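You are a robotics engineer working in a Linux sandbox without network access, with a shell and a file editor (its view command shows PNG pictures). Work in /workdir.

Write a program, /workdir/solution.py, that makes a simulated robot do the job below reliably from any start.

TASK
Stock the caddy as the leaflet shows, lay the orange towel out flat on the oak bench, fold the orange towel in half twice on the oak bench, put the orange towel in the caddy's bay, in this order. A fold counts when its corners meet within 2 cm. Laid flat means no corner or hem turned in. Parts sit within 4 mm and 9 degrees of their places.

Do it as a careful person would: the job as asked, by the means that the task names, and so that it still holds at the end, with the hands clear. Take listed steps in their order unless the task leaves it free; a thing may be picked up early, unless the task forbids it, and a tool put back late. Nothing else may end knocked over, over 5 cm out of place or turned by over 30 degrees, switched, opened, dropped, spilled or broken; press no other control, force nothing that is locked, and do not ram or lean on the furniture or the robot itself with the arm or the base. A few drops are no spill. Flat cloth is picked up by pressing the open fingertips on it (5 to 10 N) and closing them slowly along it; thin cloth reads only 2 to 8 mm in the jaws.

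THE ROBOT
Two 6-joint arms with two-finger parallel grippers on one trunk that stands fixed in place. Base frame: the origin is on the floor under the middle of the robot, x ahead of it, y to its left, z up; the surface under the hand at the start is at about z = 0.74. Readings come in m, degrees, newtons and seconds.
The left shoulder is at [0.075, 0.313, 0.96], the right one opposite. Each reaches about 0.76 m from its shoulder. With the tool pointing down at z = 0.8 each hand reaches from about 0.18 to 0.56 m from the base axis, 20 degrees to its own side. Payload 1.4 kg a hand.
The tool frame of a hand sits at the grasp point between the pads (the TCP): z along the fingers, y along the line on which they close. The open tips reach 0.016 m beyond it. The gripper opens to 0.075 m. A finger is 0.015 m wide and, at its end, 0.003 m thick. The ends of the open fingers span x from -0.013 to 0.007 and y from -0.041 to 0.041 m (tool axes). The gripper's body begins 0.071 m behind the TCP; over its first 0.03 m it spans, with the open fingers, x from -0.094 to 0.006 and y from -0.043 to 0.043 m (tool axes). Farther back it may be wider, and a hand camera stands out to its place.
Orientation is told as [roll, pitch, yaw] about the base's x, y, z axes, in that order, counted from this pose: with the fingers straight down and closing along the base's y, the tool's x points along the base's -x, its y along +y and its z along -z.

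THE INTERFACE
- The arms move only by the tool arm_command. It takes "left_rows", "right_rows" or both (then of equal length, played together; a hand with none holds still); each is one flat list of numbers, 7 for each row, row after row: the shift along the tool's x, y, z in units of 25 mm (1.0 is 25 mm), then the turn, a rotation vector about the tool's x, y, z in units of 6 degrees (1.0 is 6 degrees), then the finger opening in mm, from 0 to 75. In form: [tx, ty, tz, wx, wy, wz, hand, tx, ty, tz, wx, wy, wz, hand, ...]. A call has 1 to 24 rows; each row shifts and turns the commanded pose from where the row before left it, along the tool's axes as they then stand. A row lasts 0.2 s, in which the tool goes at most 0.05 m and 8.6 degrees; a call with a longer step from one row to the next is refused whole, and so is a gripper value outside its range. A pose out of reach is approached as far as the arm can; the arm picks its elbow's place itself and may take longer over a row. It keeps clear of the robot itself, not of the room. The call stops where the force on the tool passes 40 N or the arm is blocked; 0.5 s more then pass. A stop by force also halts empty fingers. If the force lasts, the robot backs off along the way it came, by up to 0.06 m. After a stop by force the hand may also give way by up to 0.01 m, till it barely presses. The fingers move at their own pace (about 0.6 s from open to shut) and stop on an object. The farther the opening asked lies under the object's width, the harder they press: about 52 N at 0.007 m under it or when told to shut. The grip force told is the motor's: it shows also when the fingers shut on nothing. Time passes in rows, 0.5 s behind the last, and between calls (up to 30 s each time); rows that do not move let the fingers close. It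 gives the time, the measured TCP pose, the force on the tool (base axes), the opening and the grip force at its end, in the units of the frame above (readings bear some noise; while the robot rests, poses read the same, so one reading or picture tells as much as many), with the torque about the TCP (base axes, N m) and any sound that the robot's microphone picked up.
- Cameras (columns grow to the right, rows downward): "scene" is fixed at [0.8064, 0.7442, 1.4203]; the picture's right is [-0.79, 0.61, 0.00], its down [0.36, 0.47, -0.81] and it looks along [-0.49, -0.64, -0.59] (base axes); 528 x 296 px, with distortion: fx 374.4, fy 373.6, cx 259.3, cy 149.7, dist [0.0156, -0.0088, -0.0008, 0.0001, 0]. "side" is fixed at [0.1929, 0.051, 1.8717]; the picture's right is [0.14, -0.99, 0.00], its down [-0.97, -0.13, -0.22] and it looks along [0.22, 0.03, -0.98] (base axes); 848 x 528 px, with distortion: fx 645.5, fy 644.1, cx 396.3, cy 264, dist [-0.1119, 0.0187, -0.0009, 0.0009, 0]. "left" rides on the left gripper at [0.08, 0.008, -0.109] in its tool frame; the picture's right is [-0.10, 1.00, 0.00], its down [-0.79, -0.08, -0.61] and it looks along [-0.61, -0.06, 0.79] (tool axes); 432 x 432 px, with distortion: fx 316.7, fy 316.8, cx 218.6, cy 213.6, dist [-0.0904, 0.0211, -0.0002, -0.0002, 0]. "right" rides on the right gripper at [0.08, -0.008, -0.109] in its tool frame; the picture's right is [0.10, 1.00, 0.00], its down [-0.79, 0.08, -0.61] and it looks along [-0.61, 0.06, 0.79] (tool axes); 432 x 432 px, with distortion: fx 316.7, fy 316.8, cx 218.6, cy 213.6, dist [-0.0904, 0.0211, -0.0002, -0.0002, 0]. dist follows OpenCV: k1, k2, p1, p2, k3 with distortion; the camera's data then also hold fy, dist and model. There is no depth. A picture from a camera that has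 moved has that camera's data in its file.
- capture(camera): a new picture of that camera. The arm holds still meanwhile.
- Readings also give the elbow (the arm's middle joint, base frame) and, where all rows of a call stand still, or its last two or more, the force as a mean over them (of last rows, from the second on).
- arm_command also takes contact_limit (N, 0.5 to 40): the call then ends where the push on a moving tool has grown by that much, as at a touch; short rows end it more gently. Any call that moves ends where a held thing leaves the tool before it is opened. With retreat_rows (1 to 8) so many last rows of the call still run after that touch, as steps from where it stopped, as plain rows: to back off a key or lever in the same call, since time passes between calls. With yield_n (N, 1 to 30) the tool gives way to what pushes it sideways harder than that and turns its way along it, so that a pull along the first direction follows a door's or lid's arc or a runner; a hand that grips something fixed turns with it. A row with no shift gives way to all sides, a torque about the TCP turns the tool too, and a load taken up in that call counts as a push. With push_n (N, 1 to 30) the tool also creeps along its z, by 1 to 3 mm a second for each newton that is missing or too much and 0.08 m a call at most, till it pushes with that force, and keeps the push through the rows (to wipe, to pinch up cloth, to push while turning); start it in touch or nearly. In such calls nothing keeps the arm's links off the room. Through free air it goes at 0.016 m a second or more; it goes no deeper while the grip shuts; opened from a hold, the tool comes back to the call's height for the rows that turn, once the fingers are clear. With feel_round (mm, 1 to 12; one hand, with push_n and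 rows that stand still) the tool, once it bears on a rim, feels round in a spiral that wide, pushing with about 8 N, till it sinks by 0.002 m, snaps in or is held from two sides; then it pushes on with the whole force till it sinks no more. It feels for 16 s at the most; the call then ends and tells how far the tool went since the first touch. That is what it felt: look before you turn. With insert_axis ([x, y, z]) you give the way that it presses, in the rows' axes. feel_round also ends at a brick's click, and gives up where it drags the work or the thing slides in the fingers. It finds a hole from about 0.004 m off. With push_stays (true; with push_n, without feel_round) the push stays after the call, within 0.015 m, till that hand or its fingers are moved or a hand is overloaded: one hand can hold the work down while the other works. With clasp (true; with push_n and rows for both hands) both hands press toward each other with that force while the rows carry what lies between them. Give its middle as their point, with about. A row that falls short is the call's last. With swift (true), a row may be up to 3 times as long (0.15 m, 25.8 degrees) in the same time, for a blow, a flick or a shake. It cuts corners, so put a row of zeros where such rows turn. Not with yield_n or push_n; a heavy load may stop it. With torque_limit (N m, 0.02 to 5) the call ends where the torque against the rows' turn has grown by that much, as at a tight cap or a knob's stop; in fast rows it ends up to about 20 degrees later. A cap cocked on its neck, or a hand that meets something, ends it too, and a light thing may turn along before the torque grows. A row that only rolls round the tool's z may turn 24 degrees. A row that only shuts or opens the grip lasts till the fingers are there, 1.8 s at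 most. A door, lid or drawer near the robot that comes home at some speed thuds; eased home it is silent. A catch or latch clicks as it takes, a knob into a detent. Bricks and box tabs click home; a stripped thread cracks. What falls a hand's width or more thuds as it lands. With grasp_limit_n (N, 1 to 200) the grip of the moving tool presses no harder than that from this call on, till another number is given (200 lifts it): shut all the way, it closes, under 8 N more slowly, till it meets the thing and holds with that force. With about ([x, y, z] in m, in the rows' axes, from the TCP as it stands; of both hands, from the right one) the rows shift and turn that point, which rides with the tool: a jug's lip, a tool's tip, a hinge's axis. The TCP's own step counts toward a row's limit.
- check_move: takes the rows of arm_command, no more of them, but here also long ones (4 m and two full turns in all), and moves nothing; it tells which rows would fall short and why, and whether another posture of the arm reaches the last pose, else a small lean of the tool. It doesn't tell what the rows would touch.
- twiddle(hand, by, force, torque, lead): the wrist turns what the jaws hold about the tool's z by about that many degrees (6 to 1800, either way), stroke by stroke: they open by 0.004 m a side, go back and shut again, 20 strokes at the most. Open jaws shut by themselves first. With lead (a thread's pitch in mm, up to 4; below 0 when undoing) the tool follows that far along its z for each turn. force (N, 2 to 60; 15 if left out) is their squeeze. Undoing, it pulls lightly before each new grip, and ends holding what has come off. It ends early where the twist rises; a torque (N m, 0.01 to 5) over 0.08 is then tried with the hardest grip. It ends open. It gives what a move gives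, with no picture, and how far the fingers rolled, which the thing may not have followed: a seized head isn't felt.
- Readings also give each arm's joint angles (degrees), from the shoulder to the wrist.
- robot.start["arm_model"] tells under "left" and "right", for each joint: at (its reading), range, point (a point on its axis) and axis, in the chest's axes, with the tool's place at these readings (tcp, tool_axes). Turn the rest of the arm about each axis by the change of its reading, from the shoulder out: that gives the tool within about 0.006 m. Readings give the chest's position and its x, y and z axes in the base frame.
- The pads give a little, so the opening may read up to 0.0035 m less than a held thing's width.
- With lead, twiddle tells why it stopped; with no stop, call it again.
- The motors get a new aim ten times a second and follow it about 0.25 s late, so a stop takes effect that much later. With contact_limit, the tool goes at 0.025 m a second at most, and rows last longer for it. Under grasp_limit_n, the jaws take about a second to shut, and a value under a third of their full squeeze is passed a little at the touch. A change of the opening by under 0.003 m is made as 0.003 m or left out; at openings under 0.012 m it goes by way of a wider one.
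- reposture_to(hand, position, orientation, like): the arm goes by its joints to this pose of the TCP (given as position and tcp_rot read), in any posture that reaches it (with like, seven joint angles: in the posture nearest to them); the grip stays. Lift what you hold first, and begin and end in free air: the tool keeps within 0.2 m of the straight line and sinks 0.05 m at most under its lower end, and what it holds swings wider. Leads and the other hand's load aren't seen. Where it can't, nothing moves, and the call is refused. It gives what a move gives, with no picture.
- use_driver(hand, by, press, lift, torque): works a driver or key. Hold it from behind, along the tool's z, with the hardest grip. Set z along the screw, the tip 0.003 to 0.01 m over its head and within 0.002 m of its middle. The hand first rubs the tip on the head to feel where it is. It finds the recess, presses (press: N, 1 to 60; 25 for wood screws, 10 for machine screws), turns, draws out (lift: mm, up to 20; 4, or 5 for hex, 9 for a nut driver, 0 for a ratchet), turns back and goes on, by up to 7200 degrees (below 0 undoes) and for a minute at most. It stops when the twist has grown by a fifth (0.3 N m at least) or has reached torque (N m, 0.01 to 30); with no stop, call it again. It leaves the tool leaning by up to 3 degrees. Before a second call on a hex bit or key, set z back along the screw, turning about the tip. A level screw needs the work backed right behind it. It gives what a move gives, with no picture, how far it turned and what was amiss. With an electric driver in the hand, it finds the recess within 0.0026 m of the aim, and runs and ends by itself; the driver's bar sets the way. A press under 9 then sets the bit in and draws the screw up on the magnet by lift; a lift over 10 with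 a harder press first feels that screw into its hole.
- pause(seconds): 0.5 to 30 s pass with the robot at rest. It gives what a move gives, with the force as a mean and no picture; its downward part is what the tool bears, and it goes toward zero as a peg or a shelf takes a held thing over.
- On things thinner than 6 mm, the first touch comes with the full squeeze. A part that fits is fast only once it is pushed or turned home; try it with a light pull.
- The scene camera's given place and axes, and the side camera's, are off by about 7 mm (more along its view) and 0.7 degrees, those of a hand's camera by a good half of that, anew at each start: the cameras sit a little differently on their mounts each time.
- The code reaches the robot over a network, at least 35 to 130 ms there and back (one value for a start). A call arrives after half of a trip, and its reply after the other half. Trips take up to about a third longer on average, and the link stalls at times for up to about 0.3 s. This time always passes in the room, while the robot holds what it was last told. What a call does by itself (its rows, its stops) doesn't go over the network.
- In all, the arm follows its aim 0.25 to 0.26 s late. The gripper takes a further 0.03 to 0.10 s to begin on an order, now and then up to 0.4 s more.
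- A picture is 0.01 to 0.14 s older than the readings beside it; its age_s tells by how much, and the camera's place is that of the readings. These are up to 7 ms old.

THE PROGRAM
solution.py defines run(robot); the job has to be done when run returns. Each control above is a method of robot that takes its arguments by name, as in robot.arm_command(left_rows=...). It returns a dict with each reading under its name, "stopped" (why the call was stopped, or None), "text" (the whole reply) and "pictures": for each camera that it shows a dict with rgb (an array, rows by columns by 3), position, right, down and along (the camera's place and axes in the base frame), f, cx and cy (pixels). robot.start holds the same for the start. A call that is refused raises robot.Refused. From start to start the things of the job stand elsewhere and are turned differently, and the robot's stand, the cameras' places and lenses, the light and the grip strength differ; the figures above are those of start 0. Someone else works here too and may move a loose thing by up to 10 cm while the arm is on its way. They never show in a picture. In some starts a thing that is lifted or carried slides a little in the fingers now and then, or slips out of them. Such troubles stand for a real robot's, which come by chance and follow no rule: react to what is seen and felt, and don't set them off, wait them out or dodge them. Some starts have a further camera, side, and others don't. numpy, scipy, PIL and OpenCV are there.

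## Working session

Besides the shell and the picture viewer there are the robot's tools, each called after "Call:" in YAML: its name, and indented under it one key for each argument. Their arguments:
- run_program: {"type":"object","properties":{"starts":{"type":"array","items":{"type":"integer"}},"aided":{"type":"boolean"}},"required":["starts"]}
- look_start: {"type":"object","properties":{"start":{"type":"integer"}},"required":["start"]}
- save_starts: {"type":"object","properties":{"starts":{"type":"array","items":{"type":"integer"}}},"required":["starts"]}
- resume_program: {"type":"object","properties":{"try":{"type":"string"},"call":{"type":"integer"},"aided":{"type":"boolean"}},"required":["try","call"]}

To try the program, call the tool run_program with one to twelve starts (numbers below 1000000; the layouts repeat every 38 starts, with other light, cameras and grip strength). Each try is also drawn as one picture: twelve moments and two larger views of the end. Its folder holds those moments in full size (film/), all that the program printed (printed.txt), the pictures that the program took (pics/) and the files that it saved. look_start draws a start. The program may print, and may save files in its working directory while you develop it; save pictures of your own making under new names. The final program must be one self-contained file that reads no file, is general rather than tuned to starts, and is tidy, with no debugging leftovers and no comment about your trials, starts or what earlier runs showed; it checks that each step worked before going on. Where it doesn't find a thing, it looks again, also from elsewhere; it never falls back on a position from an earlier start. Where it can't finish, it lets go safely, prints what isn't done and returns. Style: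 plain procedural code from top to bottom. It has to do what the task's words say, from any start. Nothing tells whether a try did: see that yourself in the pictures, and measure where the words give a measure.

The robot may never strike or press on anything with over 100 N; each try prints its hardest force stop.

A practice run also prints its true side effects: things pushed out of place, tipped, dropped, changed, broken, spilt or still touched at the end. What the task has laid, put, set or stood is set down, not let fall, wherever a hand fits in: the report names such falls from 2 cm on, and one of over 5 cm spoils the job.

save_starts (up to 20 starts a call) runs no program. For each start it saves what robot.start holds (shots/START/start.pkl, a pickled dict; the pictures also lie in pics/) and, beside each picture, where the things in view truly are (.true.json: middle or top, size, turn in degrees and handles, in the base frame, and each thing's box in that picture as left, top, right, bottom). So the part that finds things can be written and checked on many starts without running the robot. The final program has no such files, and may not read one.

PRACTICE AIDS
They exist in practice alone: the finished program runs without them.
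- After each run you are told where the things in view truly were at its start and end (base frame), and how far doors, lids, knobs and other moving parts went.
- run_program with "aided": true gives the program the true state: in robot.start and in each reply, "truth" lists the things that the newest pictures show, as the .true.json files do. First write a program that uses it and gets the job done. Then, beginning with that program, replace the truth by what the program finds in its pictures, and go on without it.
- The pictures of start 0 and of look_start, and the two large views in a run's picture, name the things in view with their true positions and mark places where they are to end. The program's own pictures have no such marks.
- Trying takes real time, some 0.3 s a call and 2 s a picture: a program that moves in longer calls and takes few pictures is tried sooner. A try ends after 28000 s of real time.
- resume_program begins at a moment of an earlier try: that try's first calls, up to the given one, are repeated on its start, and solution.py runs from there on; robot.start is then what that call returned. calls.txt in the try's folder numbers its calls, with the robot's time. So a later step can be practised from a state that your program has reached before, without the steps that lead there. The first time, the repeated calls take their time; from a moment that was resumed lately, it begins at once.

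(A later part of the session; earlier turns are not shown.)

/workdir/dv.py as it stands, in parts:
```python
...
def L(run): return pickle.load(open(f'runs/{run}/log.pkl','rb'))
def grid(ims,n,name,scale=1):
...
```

View /workdir/v/a.png

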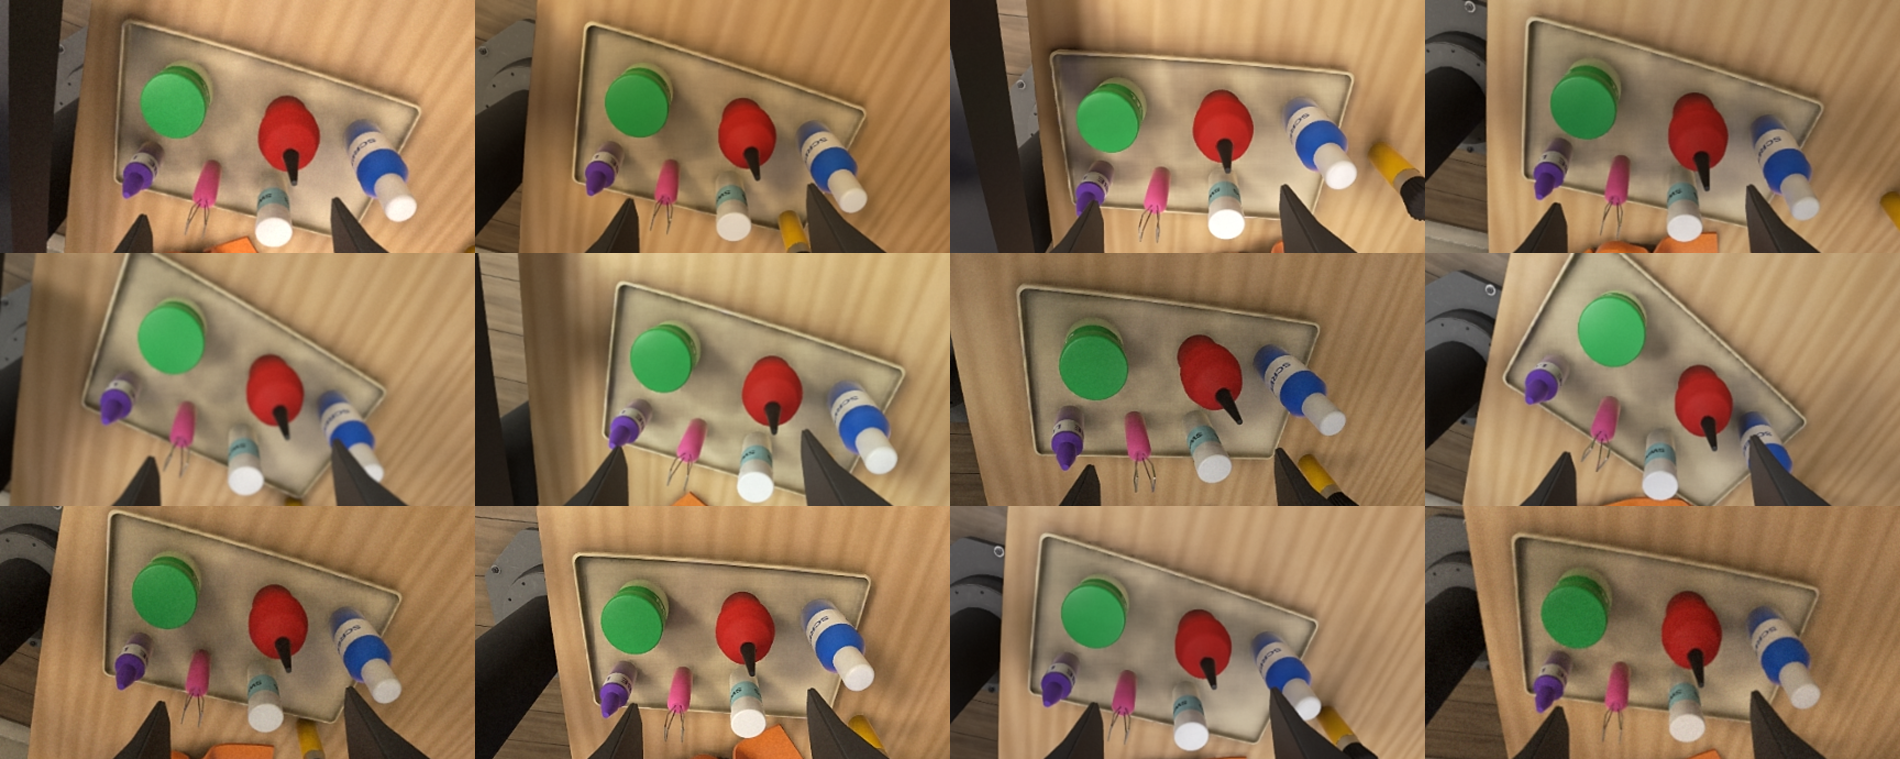

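```bash
cd /workdir && ls && cat src/kin.py src/cam.py
```

```text
D.pkl
ba.py
dv.py
exp.py
mont.py
pics
runs
shots
solution.py
src
start0
t1.py
t2.py
tt.py
v
import math
import numpy as np
import cv2
from scipy.spatial.transform import Rotation
from scipy.optimize import least_squares
from scipy import ndimage

# ---------------------------------------------------------------- geometry of the robot

BENCH_Z = 0.74
UP = np.array([0.0, 0.0, 1.0])
TOOL_DOWN = np.diag([-1.0, 1.0, -1.0])
ARM_BASE = {"left": np.array([0.06, 0.3, 0.96]), "right": np.array([0.06, -0.3, 0.96])}
OTHER = {"left": "right", "right": "left"}
SHOULDER_OUT, UPPER_ARM, FOREARM, FOREARM_BEND = 0.02, 0.264, 0.2523, 13.76
WRIST_LINK, WRIST_TO_TCP = 0.0736, np.array([0.044, 0.0, 0.1667])
JOINT_LOW = np.array([-140.0, -80.0, 16.0, -82.0, 10.0, -110.0])
JOINT_HIGH = np.array([140.0, 110.0, 165.0, 82.0, 170.0, 110.0])


def unit(v):
    v = np.asarray(v, float)
    return v / (np.linalg.norm(v) + 1e-12)


def rot(vector):
    return Rotation.from_rotvec(vector).as_matrix()


def rotvec(matrix):
    return Rotation.from_matrix(matrix).as_rotvec()


def wrap(degrees):
    return (degrees + 180.0) % 360.0 - 180.0


def heading(degrees):
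    return np.array([math.cos(math.radians(degrees)), math.sin(math.radians(degrees)), 0.0])


def bearing(v):
    return math.degrees(math.atan2(v[1], v[0]))


def tool_axes(yaw, tilt=0.0, lean=0.0):
    """Fingers down, swung forward by tilt and to the left by lean, the whole turned by yaw."""
    return Rotation.from_euler("xyz", [lean, -tilt, yaw], degrees=True).as_matrix() @ TOOL_DOWN


def joints_for(hand, p, R):
    """Joint angles (degrees) that put the TCP at p, R; None where the arm is too short."""
    wrist = p - R @ WRIST_TO_TCP - ARM_BASE[hand]
    swing = bearing(wrist)
    out, side = heading(swing), heading(swing + 90)
    z = R[:, 2]
    pitch = math.degrees(math.atan2(z @ out, z[2])) % 360.0
    link = math.sin(math.radians(pitch)) * out + math.cos(math.radians(pitch)) * UP
    hinge = np.cross(link, side)
    roll = math.degrees(math.atan2(R[:, 1] @ hinge, -R[:, 0] @ hinge))
    end = wrist - WRIST_LINK * link - SHOULDER_OUT * out
    d = math.hypot(end @ out, end[2])
    c = (d * d - UPPER_ARM ** 2 - FOREARM ** 2) / (2 * UPPER_ARM * FOREARM)
    if abs(c) > 1:
        return None
    bend = math.acos(c)
    shoulder = math.degrees(math.atan2(end @ out, end[2])
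                            - math.atan2(FOREARM * math.sin(bend), UPPER_ARM + FOREARM * math.cos(bend)))
    elbow = math.degrees(bend) + FOREARM_BEND
    return np.array([swing, shoulder, elbow, wrap(pitch - shoulder - elbow),
                     90.0 + math.degrees(math.asin(np.clip(z @ side, -1, 1))), roll])


def reach_margin(hand, p, R):
    """Degrees that the tightest joint has left at this pose; below zero it is out of reach."""
    q = joints_for(hand, p, R)
    if q is None:
        return -90.0
    return float(min((q - JOINT_LOW).min(), (JOINT_HIGH - q).min(), q[2] - 30.0))


def pose_for(hand, q):
    """TCP position and axes at these joint angles."""
    out, side = heading(q[0]), heading(q[0] + 90)

    def direction(angle):
        return math.sin(math.radians(angle)) * out + math.cos(math.radians(angle)) * UP

    link = direction(q[1] + q[2] + q[3])
    wrist = (ARM_BASE[hand] + SHOULDER_OUT * out + UPPER_ARM * direction(q[1])
             + FOREARM * direction(q[1] + q[2] - FOREARM_BEND) + WRIST_LINK * link)
    hinge = np.cross(link, side)
    z = math.cos(math.radians(q[4] - 90)) * link + math.sin(math.radians(q[4] - 90)) * side
    across = np.cross(hinge, z)
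    c, s = math.cos(math.radians(q[5])), math.sin(math.radians(q[5]))
    x, y = -c * hinge + s * across, s * hinge + c * across
    R = np.column_stack([x, y, z])
    return wrist + R @ WRIST_TO_TCP, R


# ---------------------------------------------------------------- cameras
# A view is a dict: rgb, K, dist, and the camera's place t and axes R (columns right, down, along).

def view_of(picture):
    R = np.column_stack([picture["right"], picture["down"], picture["along"]])
    K = np.array([[picture["f"], 0, picture["cx"]], [0, picture.get("fy", picture["f"]), picture["cy"]], [0, 0, 1.0]])
    return {"rgb": np.ascontiguousarray(picture["rgb"]), "K": K, "dist": np.array(picture.get("dist", np.zeros(5)), float),
            "t": np.array(picture["position"], float), "R": rot(rotvec(R))}


def project(view, points):
    """Pixels of points; points behind the camera or far outside its field give -10000."""
    c = (np.asarray(points, float) - view["t"]) @ view["R"]
    depth = np.maximum(c[..., 2], 1e-6)
    x, y = c[..., 0] / depth, c[..., 1] / depth
    r2 = np.minimum(x * x + y * y, 100.0)
    k1, k2, p1, p2, k3 = view["dist"]
    gain = 1 + r2 * (k1 + r2 * (k2 + r2 * k3))
    K = view["K"]
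    u = K[0, 0] * (x * gain + 2 * p1 * x * y + p2 * (r2 + 2 * x * x)) + K[0, 2]
    v = K[1, 1] * (y * gain + p1 * (r2 + 2 * y * y) + 2 * p2 * x * y) + K[1, 2]
    return np.where(((c[..., 2] > 0.01) & (r2 < 2.0))[..., None], np.stack([u, v], -1), -10000.0)


def rays(view, pixels):
    flat = cv2.undistortPoints(np.asarray(pixels, np.float64).reshape(-1, 1, 2), view["K"], view["dist"]).reshape(-1, 2)
    d = np.column_stack([flat, np.ones(len(flat))]) @ view["R"].T
    return d / np.linalg.norm(d, axis=1, keepdims=True)


def on_level(view, pixels, z):
    """Where the pixels' rays meet the level z."""
    d = rays(view, pixels)
    return view["t"] + d * ((z - view["t"][2]) / np.minimum(d[:, 2], -1e-3))[:, None]


def sample(image, pixels):
    pixels = np.asarray(pixels, np.float32)
    flat = pixels.reshape(-1, pixels.shape[-2], 2) if pixels.ndim > 2 else pixels.reshape(-1, 1, 2)
    values = cv2.remap(image, flat[..., 0], flat[..., 1], cv2.INTER_LINEAR, borderMode=cv2.BORDER_CONSTANT, borderValue=0)
    return values.reshape(pixels.shape[:-1] + image.shape[2:])
```

```bash
cd /workdir && cat src/devmotion.py exp.py dv.py tt.py mont.py ba.py
```

```text
import pickle, time
LOG = []
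class S: pass
def note(r):
    S.last = r
    return r
def measured(hand):
    r = S.last
    return np.array(r[hand + "_position"]), Rotation.from_euler("xyz", r[hand + "_tcp_rot"], degrees=True).as_matrix() @ TOOL_DOWN
def begin(robot):
    S.robot = robot; S.last = robot.start
    S.cmd = {h: measured(h) for h in OTHER}; S.grip = {h: 75 for h in OTHER}
def rows_for(hand, poses, grip):
    p, R = S.cmd[hand]; rows = []
    for p2, R2 in poses:
        rows += list(R.T @ (p2 - p) / 0.025) + list(np.degrees(rotvec(R.T @ R2)) / 6) + [grip]
        p, R = p2, R2
    S.cmd[hand] = (p, R)
    return [float(v) for v in rows]
def line(a, b, step=0.04, turn=8.0):
    w = rotvec(a[1].T @ b[1])
    n = max(1, math.ceil(max(np.linalg.norm(b[0] - a[0]) / step, math.degrees(np.linalg.norm(w)) / turn)))
    return [(a[0] + (b[0] - a[0]) * k / n, a[1] @ rot(w * k / n)) for k in range(1, n + 1)]
def go(hand, p, R, grip=None, step=0.04, **kw):
    if grip is not None: S.grip[hand] = grip
    poses = line(S.cmd[hand], (np.array(p, float), R), step)
    for i in range(0, len(poses), 24):
        r = note(getattr(S.robot, 'arm_command')(**{hand + "_rows": rows_for(hand, poses[i:i + 24], S.grip[hand])}, **kw))
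    m = measured(hand)
    log(hand, r['time'], np.round(m[0],4), 'err', np.round((m[0] - S.cmd[hand][0]) * 1000, 1), np.round(np.degrees(rotvec(m[1] @ S.cmd[hand][1].T)), 1), 'F', r[hand + '_contact_force'], r[hand+'_grip_width'], r['stopped'], [l for l in r['text'].split('\n') if 'short' in l or 'sound' in l])
    return r
def snap(cam, tag=''):
    r = S.robot.capture(camera=cam)
    LOG.append(dict(cam=cam, tag=tag, pic=r['pictures'][cam], truth=r.get('truth'), read={k: v for k, v in S.last.items() if k not in ('pictures', 'truth')}, cmd=dict(S.cmd)))
    return r['pictures'][cam]
def save():
    pickle.dump(LOG, open('log.pkl', 'wb'))
def tr(name):
    return [t for t in S.robot.start['truth'] if t['name'] == name][0]

def log(*a):
    with open('log.txt','a') as f: print(*a,file=f)
def go2(L, Rr, grips=None, step=0.04, **kw):
    if grips: S.grip.update(left=grips[0], right=grips[1])
    T = dict(left=(np.array(L[0],float),L[1]), right=(np.array(Rr[0],float),Rr[1]))
    n = max(len(line(S.cmd[h], T[h], step)) for h in T)
    P = {}
    for h in T:
        a,b=S.cmd[h],T[h]; w = rotvec(a[1].T @ b[1])
        P[h] = [(a[0] + (b[0] - a[0]) * k / n, a[1] @ rot(w * k / n)) for k in range(1, n + 1)]
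    for i in range(0, n, 24):
        r = note(S.robot.arm_command(**{h + "_rows": rows_for(h, P[h][i:i + 24], S.grip[h]) for h in T}, **kw))
    for hand in T:
        m = measured(hand)
        log(hand, r['time'], np.round(m[0],4), 'err', np.round((m[0] - S.cmd[hand][0]) * 1000, 1), 'F', r[hand + '_contact_force'], r[hand+'_grip_width'], r['stopped'], [l for l in r['text'].split('\n') if 'short' in l or 'sound' in l])
def raw(hand, rows, **kw):
    r = note(S.robot.arm_command(**{hand + "_rows": [float(v) for v in rows]}, **kw)); S.grip[hand]=rows[-1]
    log('raw', hand, r['time'], r[hand+'_position'], r[hand+'_tcp_rot'], 'F', r[hand + '_contact_force'], r.get(hand+'_mean force'), r[hand+'_grip_width'], r[hand+'_grip_force'], r['stopped'], [l for l in r['text'].split('\n') if not l.startswith(('left_','right_','time','chest','left joints','right joints'))])
    return r
def towel():
    r=S.last.get('truth') or []
    return [t for t in r if t['name']=='orange towel']
def aim(h, target, yaw, tilt, dist, lean=0):
    R=tool_axes(yaw,tilt,lean); s=1 if h=='left' else -1
    return np.array(target)-dist*(R@unit([-0.42,-0.04*s,0.9]))-R@[0.08,0.008*s,-0.109],R
def jgo(h,p,R,grip=None):
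    if grip is not None: S.grip[h]=grip
    a=joints_for(h,*S.cmd[h]); b=joints_for(h,np.array(p),R)
    n=max(1,int(max(abs(b-a).max()/5.5,np.linalg.norm(S.cmd[h][0]-p)/0.035))+1)
    P=[]
    for k in range(1,n+1):
        P+=line(P[-1] if P else S.cmd[h],pose_for(h,a+(b-a)*k/n))
    for i in range(0,len(P),24):
        r=note(S.robot.arm_command(**{h+'_rows':rows_for(h,P[i:i+24],S.grip[h])}))
    log(h,np.round((measured(h)[0]-S.cmd[h][0])*1000,1),[l for l in r['text'].split('\n') if 'short' in l])
def look(h,target,dyaw,tilt,dist,tag):
    az=bearing(np.array(target)-ARM_BASE[h])
    best=None
    for dt in (0,5,10,15,20,25,30,35):
      for lean in (0,-10,10,-20,20):
        for dd in (0,.03,.06,.1,.15):
            p,R=aim(h,target,az+dyaw,tilt+dt,dist+dd,lean)
            c=p+R@[0.09,0,-0.12]
            if reach_margin(h,p,R)>0 and min(p[2],c[2])>(0.92 if h=='left' else 0.83) and c[0]>0.19 and p[1]>-0.5 and p[0]<0.58:
                cost=dt+abs(lean)*.7+dd*200
                if best is None or cost<best[0]: best=(cost,p,R)
    if best is None: log('none',h,tag,dyaw); return
    jgo(h,*best[1:]); snap(h,tag)
def run(robot):
    begin(robot)
    jgo('right',[0.27,-0.32,0.98],tool_axes(0,0)); snap('right','survey')
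    jgo('left',[0.27,0.30,0.98],tool_axes(0,0)); snap('left','survey')
    jgo('left',[0.44,0.27,0.98],tool_axes(0,10)); snap('left','survey')
    jgo('right',[0.44,-0.3,0.98],tool_axes(0,10)); snap('right','survey')
    t=np.array(tr('beige supplies tray')['centre']); t[2]=0.78
    for dy,ti,d in ((-70,0,.33),(70,0,.33),(0,25,.36),(0,0,.3)): look('left',t,dy,ti,d,'tray')
    t=np.array(tr('yellow key brush')['centre']); look('left',t,0,30,.28,'yellow')
    c = np.array(tr('grey cleaning caddy')['centre']); yaw = tr('grey cleaning caddy')['yaw']
    hh = c + 0.105*heading(yaw+90); hh[2]=0.768
    for dy,ti,d in ((-70,0,.25),(70,0,.25),(0,30,.28),(0,0,.24)): look('right',hh,dy,ti,d,'caddy')
    t=np.array(tr('orange towel')['centre'])
    look('right',t,80,-20,.42,'towel')
    jgo('right',[0.25,-0.42,0.98],tool_axes(-20,0),0); snap('right','closed')
    look('left',t,-80,-20,.42,'towel')
    jgo('left',[0.36,0.05,0.93],tool_axes(bearing(hh-[0.36,0.05,0]),10)); snap('left','caddy')
    jgo('left',[0.3,0.2,0.98],tool_axes(0,0),0); snap('left','closed')
    jgo('left',[0.25,0.45,0.98],tool_axes(30,0),36); snap('left','half')
    snap('scene','clear');snap('side','clear')
    save()
import pickle,cv2,numpy as np,glob
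def L(run): return pickle.load(open(f'runs/{run}/log.pkl','rb'))
def grid(ims,n,name,scale=1):
    ims=[cv2.resize(i,None,fx=scale,fy=scale,interpolation=cv2.INTER_CUBIC if scale>1 else cv2.INTER_AREA) if scale!=1 else i for i in ims]
    H=max(i.shape[0] for i in ims);W=max(i.shape[1] for i in ims)
    out=np.zeros((H*((len(ims)+n-1)//n),W*n,3),np.uint8)
    for k,i in enumerate(ims):
        if i.ndim==2: i=np.dstack([i]*3)
        out[k//n*H:k//n*H+i.shape[0],k%n*W:k%n*W+i.shape[1]]=i
    cv2.imwrite('v/'+name+'.png',out[:,:,::-1])
import json,glob,numpy as np
def truth(s):
    T={}
    for f in glob.glob(f'shots/{s}/pics/*.true.json'):
        for t in json.load(open(f))['things']: T[t['name']]=t
    return T
if __name__=='__main__':
  names=set()
  for s in range(40):
    T=truth(s); names|=set(T)
    c=T['grey cleaning caddy'];t=T['beige supplies tray'];w=T['orange towel'];b=T['oak bench'];y=T['yellow key brush']
    print(s,'cad',c['centre'][:2],c['yaw'],'tray',t['centre'][:2],t['yaw'],'yel',y['centre'],'tow',w['centre'][:2],w['lies_open'],'bench',b['top'],'leaf',T.get('caddy leaflet',{}).get('centre'),len(T))
  print(names)
import pickle,cv2,numpy as np,sys
def load(s): return pickle.load(open(f'shots/{s}/start.pkl','rb'))
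if __name__=='__main__':
  for k in range(0,40,12):
    ims=[]
    for s in range(k,k+12):
        if s<40:
            im=load(s)['pictures']['scene']['rgb'][:,:,::-1].copy(); cv2.putText(im,str(s),(5,20),0,.7,(0,255,0),2)
        else: im=np.zeros((296,528,3),np.uint8)
        ims.append(im)
    cv2.imwrite(f'v/scene{k}.png',np.vstack([np.hstack(ims[i:i+3]) for i in range(0,12,3)]))
exec(open('src/kin.py').read());exec(open('src/cam.py').read())
from dv import *
from tt import truth
from scipy.sparse import lil_matrix
RING={'blue':(-.0886,.134,.021),'red':(-.0257,.134,.024),'white':(.0364,.134,.019),'yellow':(.0907,.134,.0165),'green':(-.0643,.0776,.029),'purple':(.0093,.0776,.0165),'pink':(.067,.0776,.0143)}
HUE={'blue':(98,118),'red':(174,6),'yellow':(21,33),'green':(50,85),'purple':(124,145),'pink':(152,173)}
def score(rgb,n):
    f=rgb.astype(np.float32)
    if n=='white': return f.min(2)
    hsv=cv2.cvtColor(rgb,cv2.COLOR_RGB2HSV); a,b=HUE[n]; h=hsv[...,0]
    ok=((h>=a)&(h<=b)) if a<b else ((h>=a)|(h<=b))
    return ((f.max(2)-f.min(2))*ok*(hsv[...,1]>60)).astype(np.float32)
def cad(T): 
    return np.array([*T['centre'][:2],0.768]),rot([0,0,np.radians(T['yaw'])])
def init(v,T):
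    o,Rc=cad(T); obj=[];img=[]
    for n in ('blue','red','green','purple','pink','yellow'):
        m=(score(v['rgb'],n)>40).astype(np.uint8)
        N,lab,st,ce=cv2.connectedComponentsWithStats(m)
        P=o+Rc@[RING[n][0],RING[n][1],0]; best=None
        for k in range(1,N):
            if st[k,4]<40: continue
            yy,xx=np.nonzero(lab==k); w=on_level(v,np.c_[xx,yy],0.768)[:,:2]
            s=np.linalg.lstsq(np.c_[2*w,np.ones(len(w))],(w**2).sum(1),rcond=None)[0]; r=np.sqrt(s[2]+s[:2]@s[:2])
            d=np.linalg.norm(s[:2]-P[:2])
            if d<0.05 and abs(r/RING[n][2]-1)<0.2 and (best is None or st[k,4]>best[0]): best=(st[k,4],s[:2])
        if best: obj.append(P); img.append(project(v,[*best[1],0.768]))
    if len(obj)<4: return None
    f=lambda x:np.r_[(project(dict(v,t=v['t']+x[:3],R=rot(x[3:])@v['R']),obj)-img).ravel(),x[:3]/.02,x[3:]/.1]
    x=least_squares(f,np.zeros(6),loss='soft_l1').x
    return dict(v,t=v['t']+x[:3],R=rot(x[3:])@v['R'])
def ridge(v,T):
    o,Rc=cad(T); out=[]
    f=v['rgb'].astype(np.float32)
    a=np.radians(np.arange(0,360,10)); s=np.arange(-0.005,0.00501,0.00025)
    for i,(n,(x,y,r)) in enumerate(RING.items()):
        d=np.c_[np.cos(a),np.sin(a),0*a]
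        P=o+(np.array([x,y,0])+d[:,None]*(r+s)[None,:,None])@Rc.T
        uv=project(v,P); c=sample(f,uv)
        if n=='white': g=np.maximum(c.min(2)-np.median(c[:,-3:].min(2)),0)
        else:
            col=np.median(c[:,17:24].reshape(-1,3),0); col=unit(col-col.mean()); g=c@col
        for k in range(len(a)):
            pk=g[k].max()
            if pk<0.6*np.median(g.max(1)) or max(g[k,0],g[k,-1])>0.3*pk or uv[k].min()<2 or uv[k].max()>429: continue
            j=np.nonzero(g[k]>pk/2)[0]; j0,j1=j[0],j[-1]
            e0=j0-(g[k,j0]-pk/2)/(g[k,j0]-g[k,j0-1]); e1=j1+(g[k,j1]-pk/2)/(g[k,j1]-g[k,j1+1])
            m=(e0+e1)/2
            out.append((i,np.interp(m,range(41),uv[k,:,0]),np.interp(m,range(41),uv[k,:,1]),(e1-e0)*.00025))
    return np.array(out)
def res(v,T,obs,G):
    o,Rc=cad(T); w=(on_level(v,obs[:,1:3],0.768)-o)@Rc; g=G[obs[:,0].astype(int)]
    return (np.linalg.norm(w[:,:2]-g[:,:2],axis=1)-g[:,2])*1000
def mv(v,x): return dict(v,t=v['t']+x[:3],R=rot(x[3:])@v['R'])
if __name__=='__main__':
    D=[]
    for s in (0,4,5,10,14,17):
        T=truth(s)['grey cleaning caddy']
        for e in L(f'004_start{s}'):
            if e['tag']!='caddy': continue
            v0=view_of(e['pic']); v=init(v0,T)
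            if v is None: print('no',s); continue
            D.append(dict(s=s,T=T,v0=v0,v=v,e=e))
    for it in range(3):
        G=np.array(list(RING.values()))
        for d in D:
            for k in range(2):
                d['obs']=ridge(d['v'],d['T'])
                d['v']=mv(d['v'],least_squares(lambda x:res(mv(d['v'],x),d['T'],d['obs'],G),np.zeros(6),loss='cauchy',f_scale=0.3,x_scale=[.001]*3+[.005]*3).x)
        DD=[d for d in D if d['e']['cam']=='right']
        n=sum(len(d['obs']) for d in DD); sp=lil_matrix((n+21,21+6*len(DD))); sp[:,:21]=1; i=0
        for k,d in enumerate(DD): sp[i:i+len(d['obs']),21+6*k:27+6*k]=1; i+=len(d['obs'])
        f=lambda x:np.concatenate([res(mv(d['v'],x[21+6*k:27+6*k]),d['T'],d['obs'],G+x[:21].reshape(7,3)) for k,d in enumerate(DD)]+[x[:21]*300])
        r=least_squares(f,np.zeros(21+6*len(DD)),jac_sparsity=sp,loss='cauchy',f_scale=0.3,x_scale=.001,max_nfev=30)
        G=G+r.x[:21].reshape(7,3); RING={n:tuple(g) for n,g in zip(RING,G)}
        print(np.round(G*1000,2),np.median(abs(r.fun)))
    ob=np.vstack([d['obs'] for d in DD]); print([round(np.median(ob[ob[:,0]==i,3])*1000,2) for i in range(7)])
    for d in D:
        d['v']=mv(d['v'],least_squares(lambda x:res(mv(d['v'],x),d['T'],d['obs'],G),np.zeros(6),loss='cauchy',f_scale=0.3,x_scale=[.001]*3+[.005]*3).x)
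    pickle.dump(D,open('D.pkl','wb'))
```

```bash
cd /workdir && python -c "
from dv import *
for s in (1,2):
  l=L(f'007_start{s}')
  print([(e['cam'],e['tag']) for e in l])
l=L('007_start2')
grid([e['pic']['rgb'] for e in l if e['cam'] in('left','right')],5,'a',0.85)
print(l[0]['truth'][0]); print(l[0]['pic'].keys())
"; ls runs
```

```text
[('right', 'survey'), ('left', 'survey'), ('left', 'survey'), ('right', 'survey'), ('left', 'tray'), ('left', 'tray'), ('left', 'tray'), ('left', 'yellow'), ('right', 'caddy'), ('right', 'caddy'), ('right', 'caddy'), ('right', 'caddy'), ('right', 'towel'), ('right', 'closed'), ('left', 'towel'), ('left', 'caddy'), ('left', 'closed'), ('left', 'half'), ('scene', 'clear'), ('side', 'clear')]
[('right', 'survey'), ('left', 'survey'), ('left', 'survey'), ('right', 'survey'), ('left', 'tray'), ('left', 'tray'), ('left', 'tray'), ('left', 'yellow'), ('right', 'caddy'), ('right', 'caddy'), ('right', 'caddy'), ('right', 'caddy'), ('right', 'towel'), ('right', 'closed'), ('left', 'towel'), ('left', 'caddy'), ('left', 'closed'), ('left', 'half'), ('scene', 'clear'), ('side', 'clear')]
{'name': 'grey cleaning caddy', 'centre': [0.507, -0.415, 0.754], 'size': [0.24, 0.328, 0.028], 'yaw': -79.0, 'tilt': 0, 'foot_top_z': [0.74, 0.768]}
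dict_keys(['position', 'right', 'down', 'along', 'f', 'cx', 'cy', 'fy', 'dist', 'model', 'age_s', 'rgb'])
003_start0
004_start0
004_start10
004_start14
004_start17
004_start4
004_start5
005_start1
005_start8
006_start5
006_start6
007_start1
007_start12
007_start18
007_start2
007_start27
007_start3
007_start35
007_start37
007_start4
007_start6
007_start8
007_start9
```

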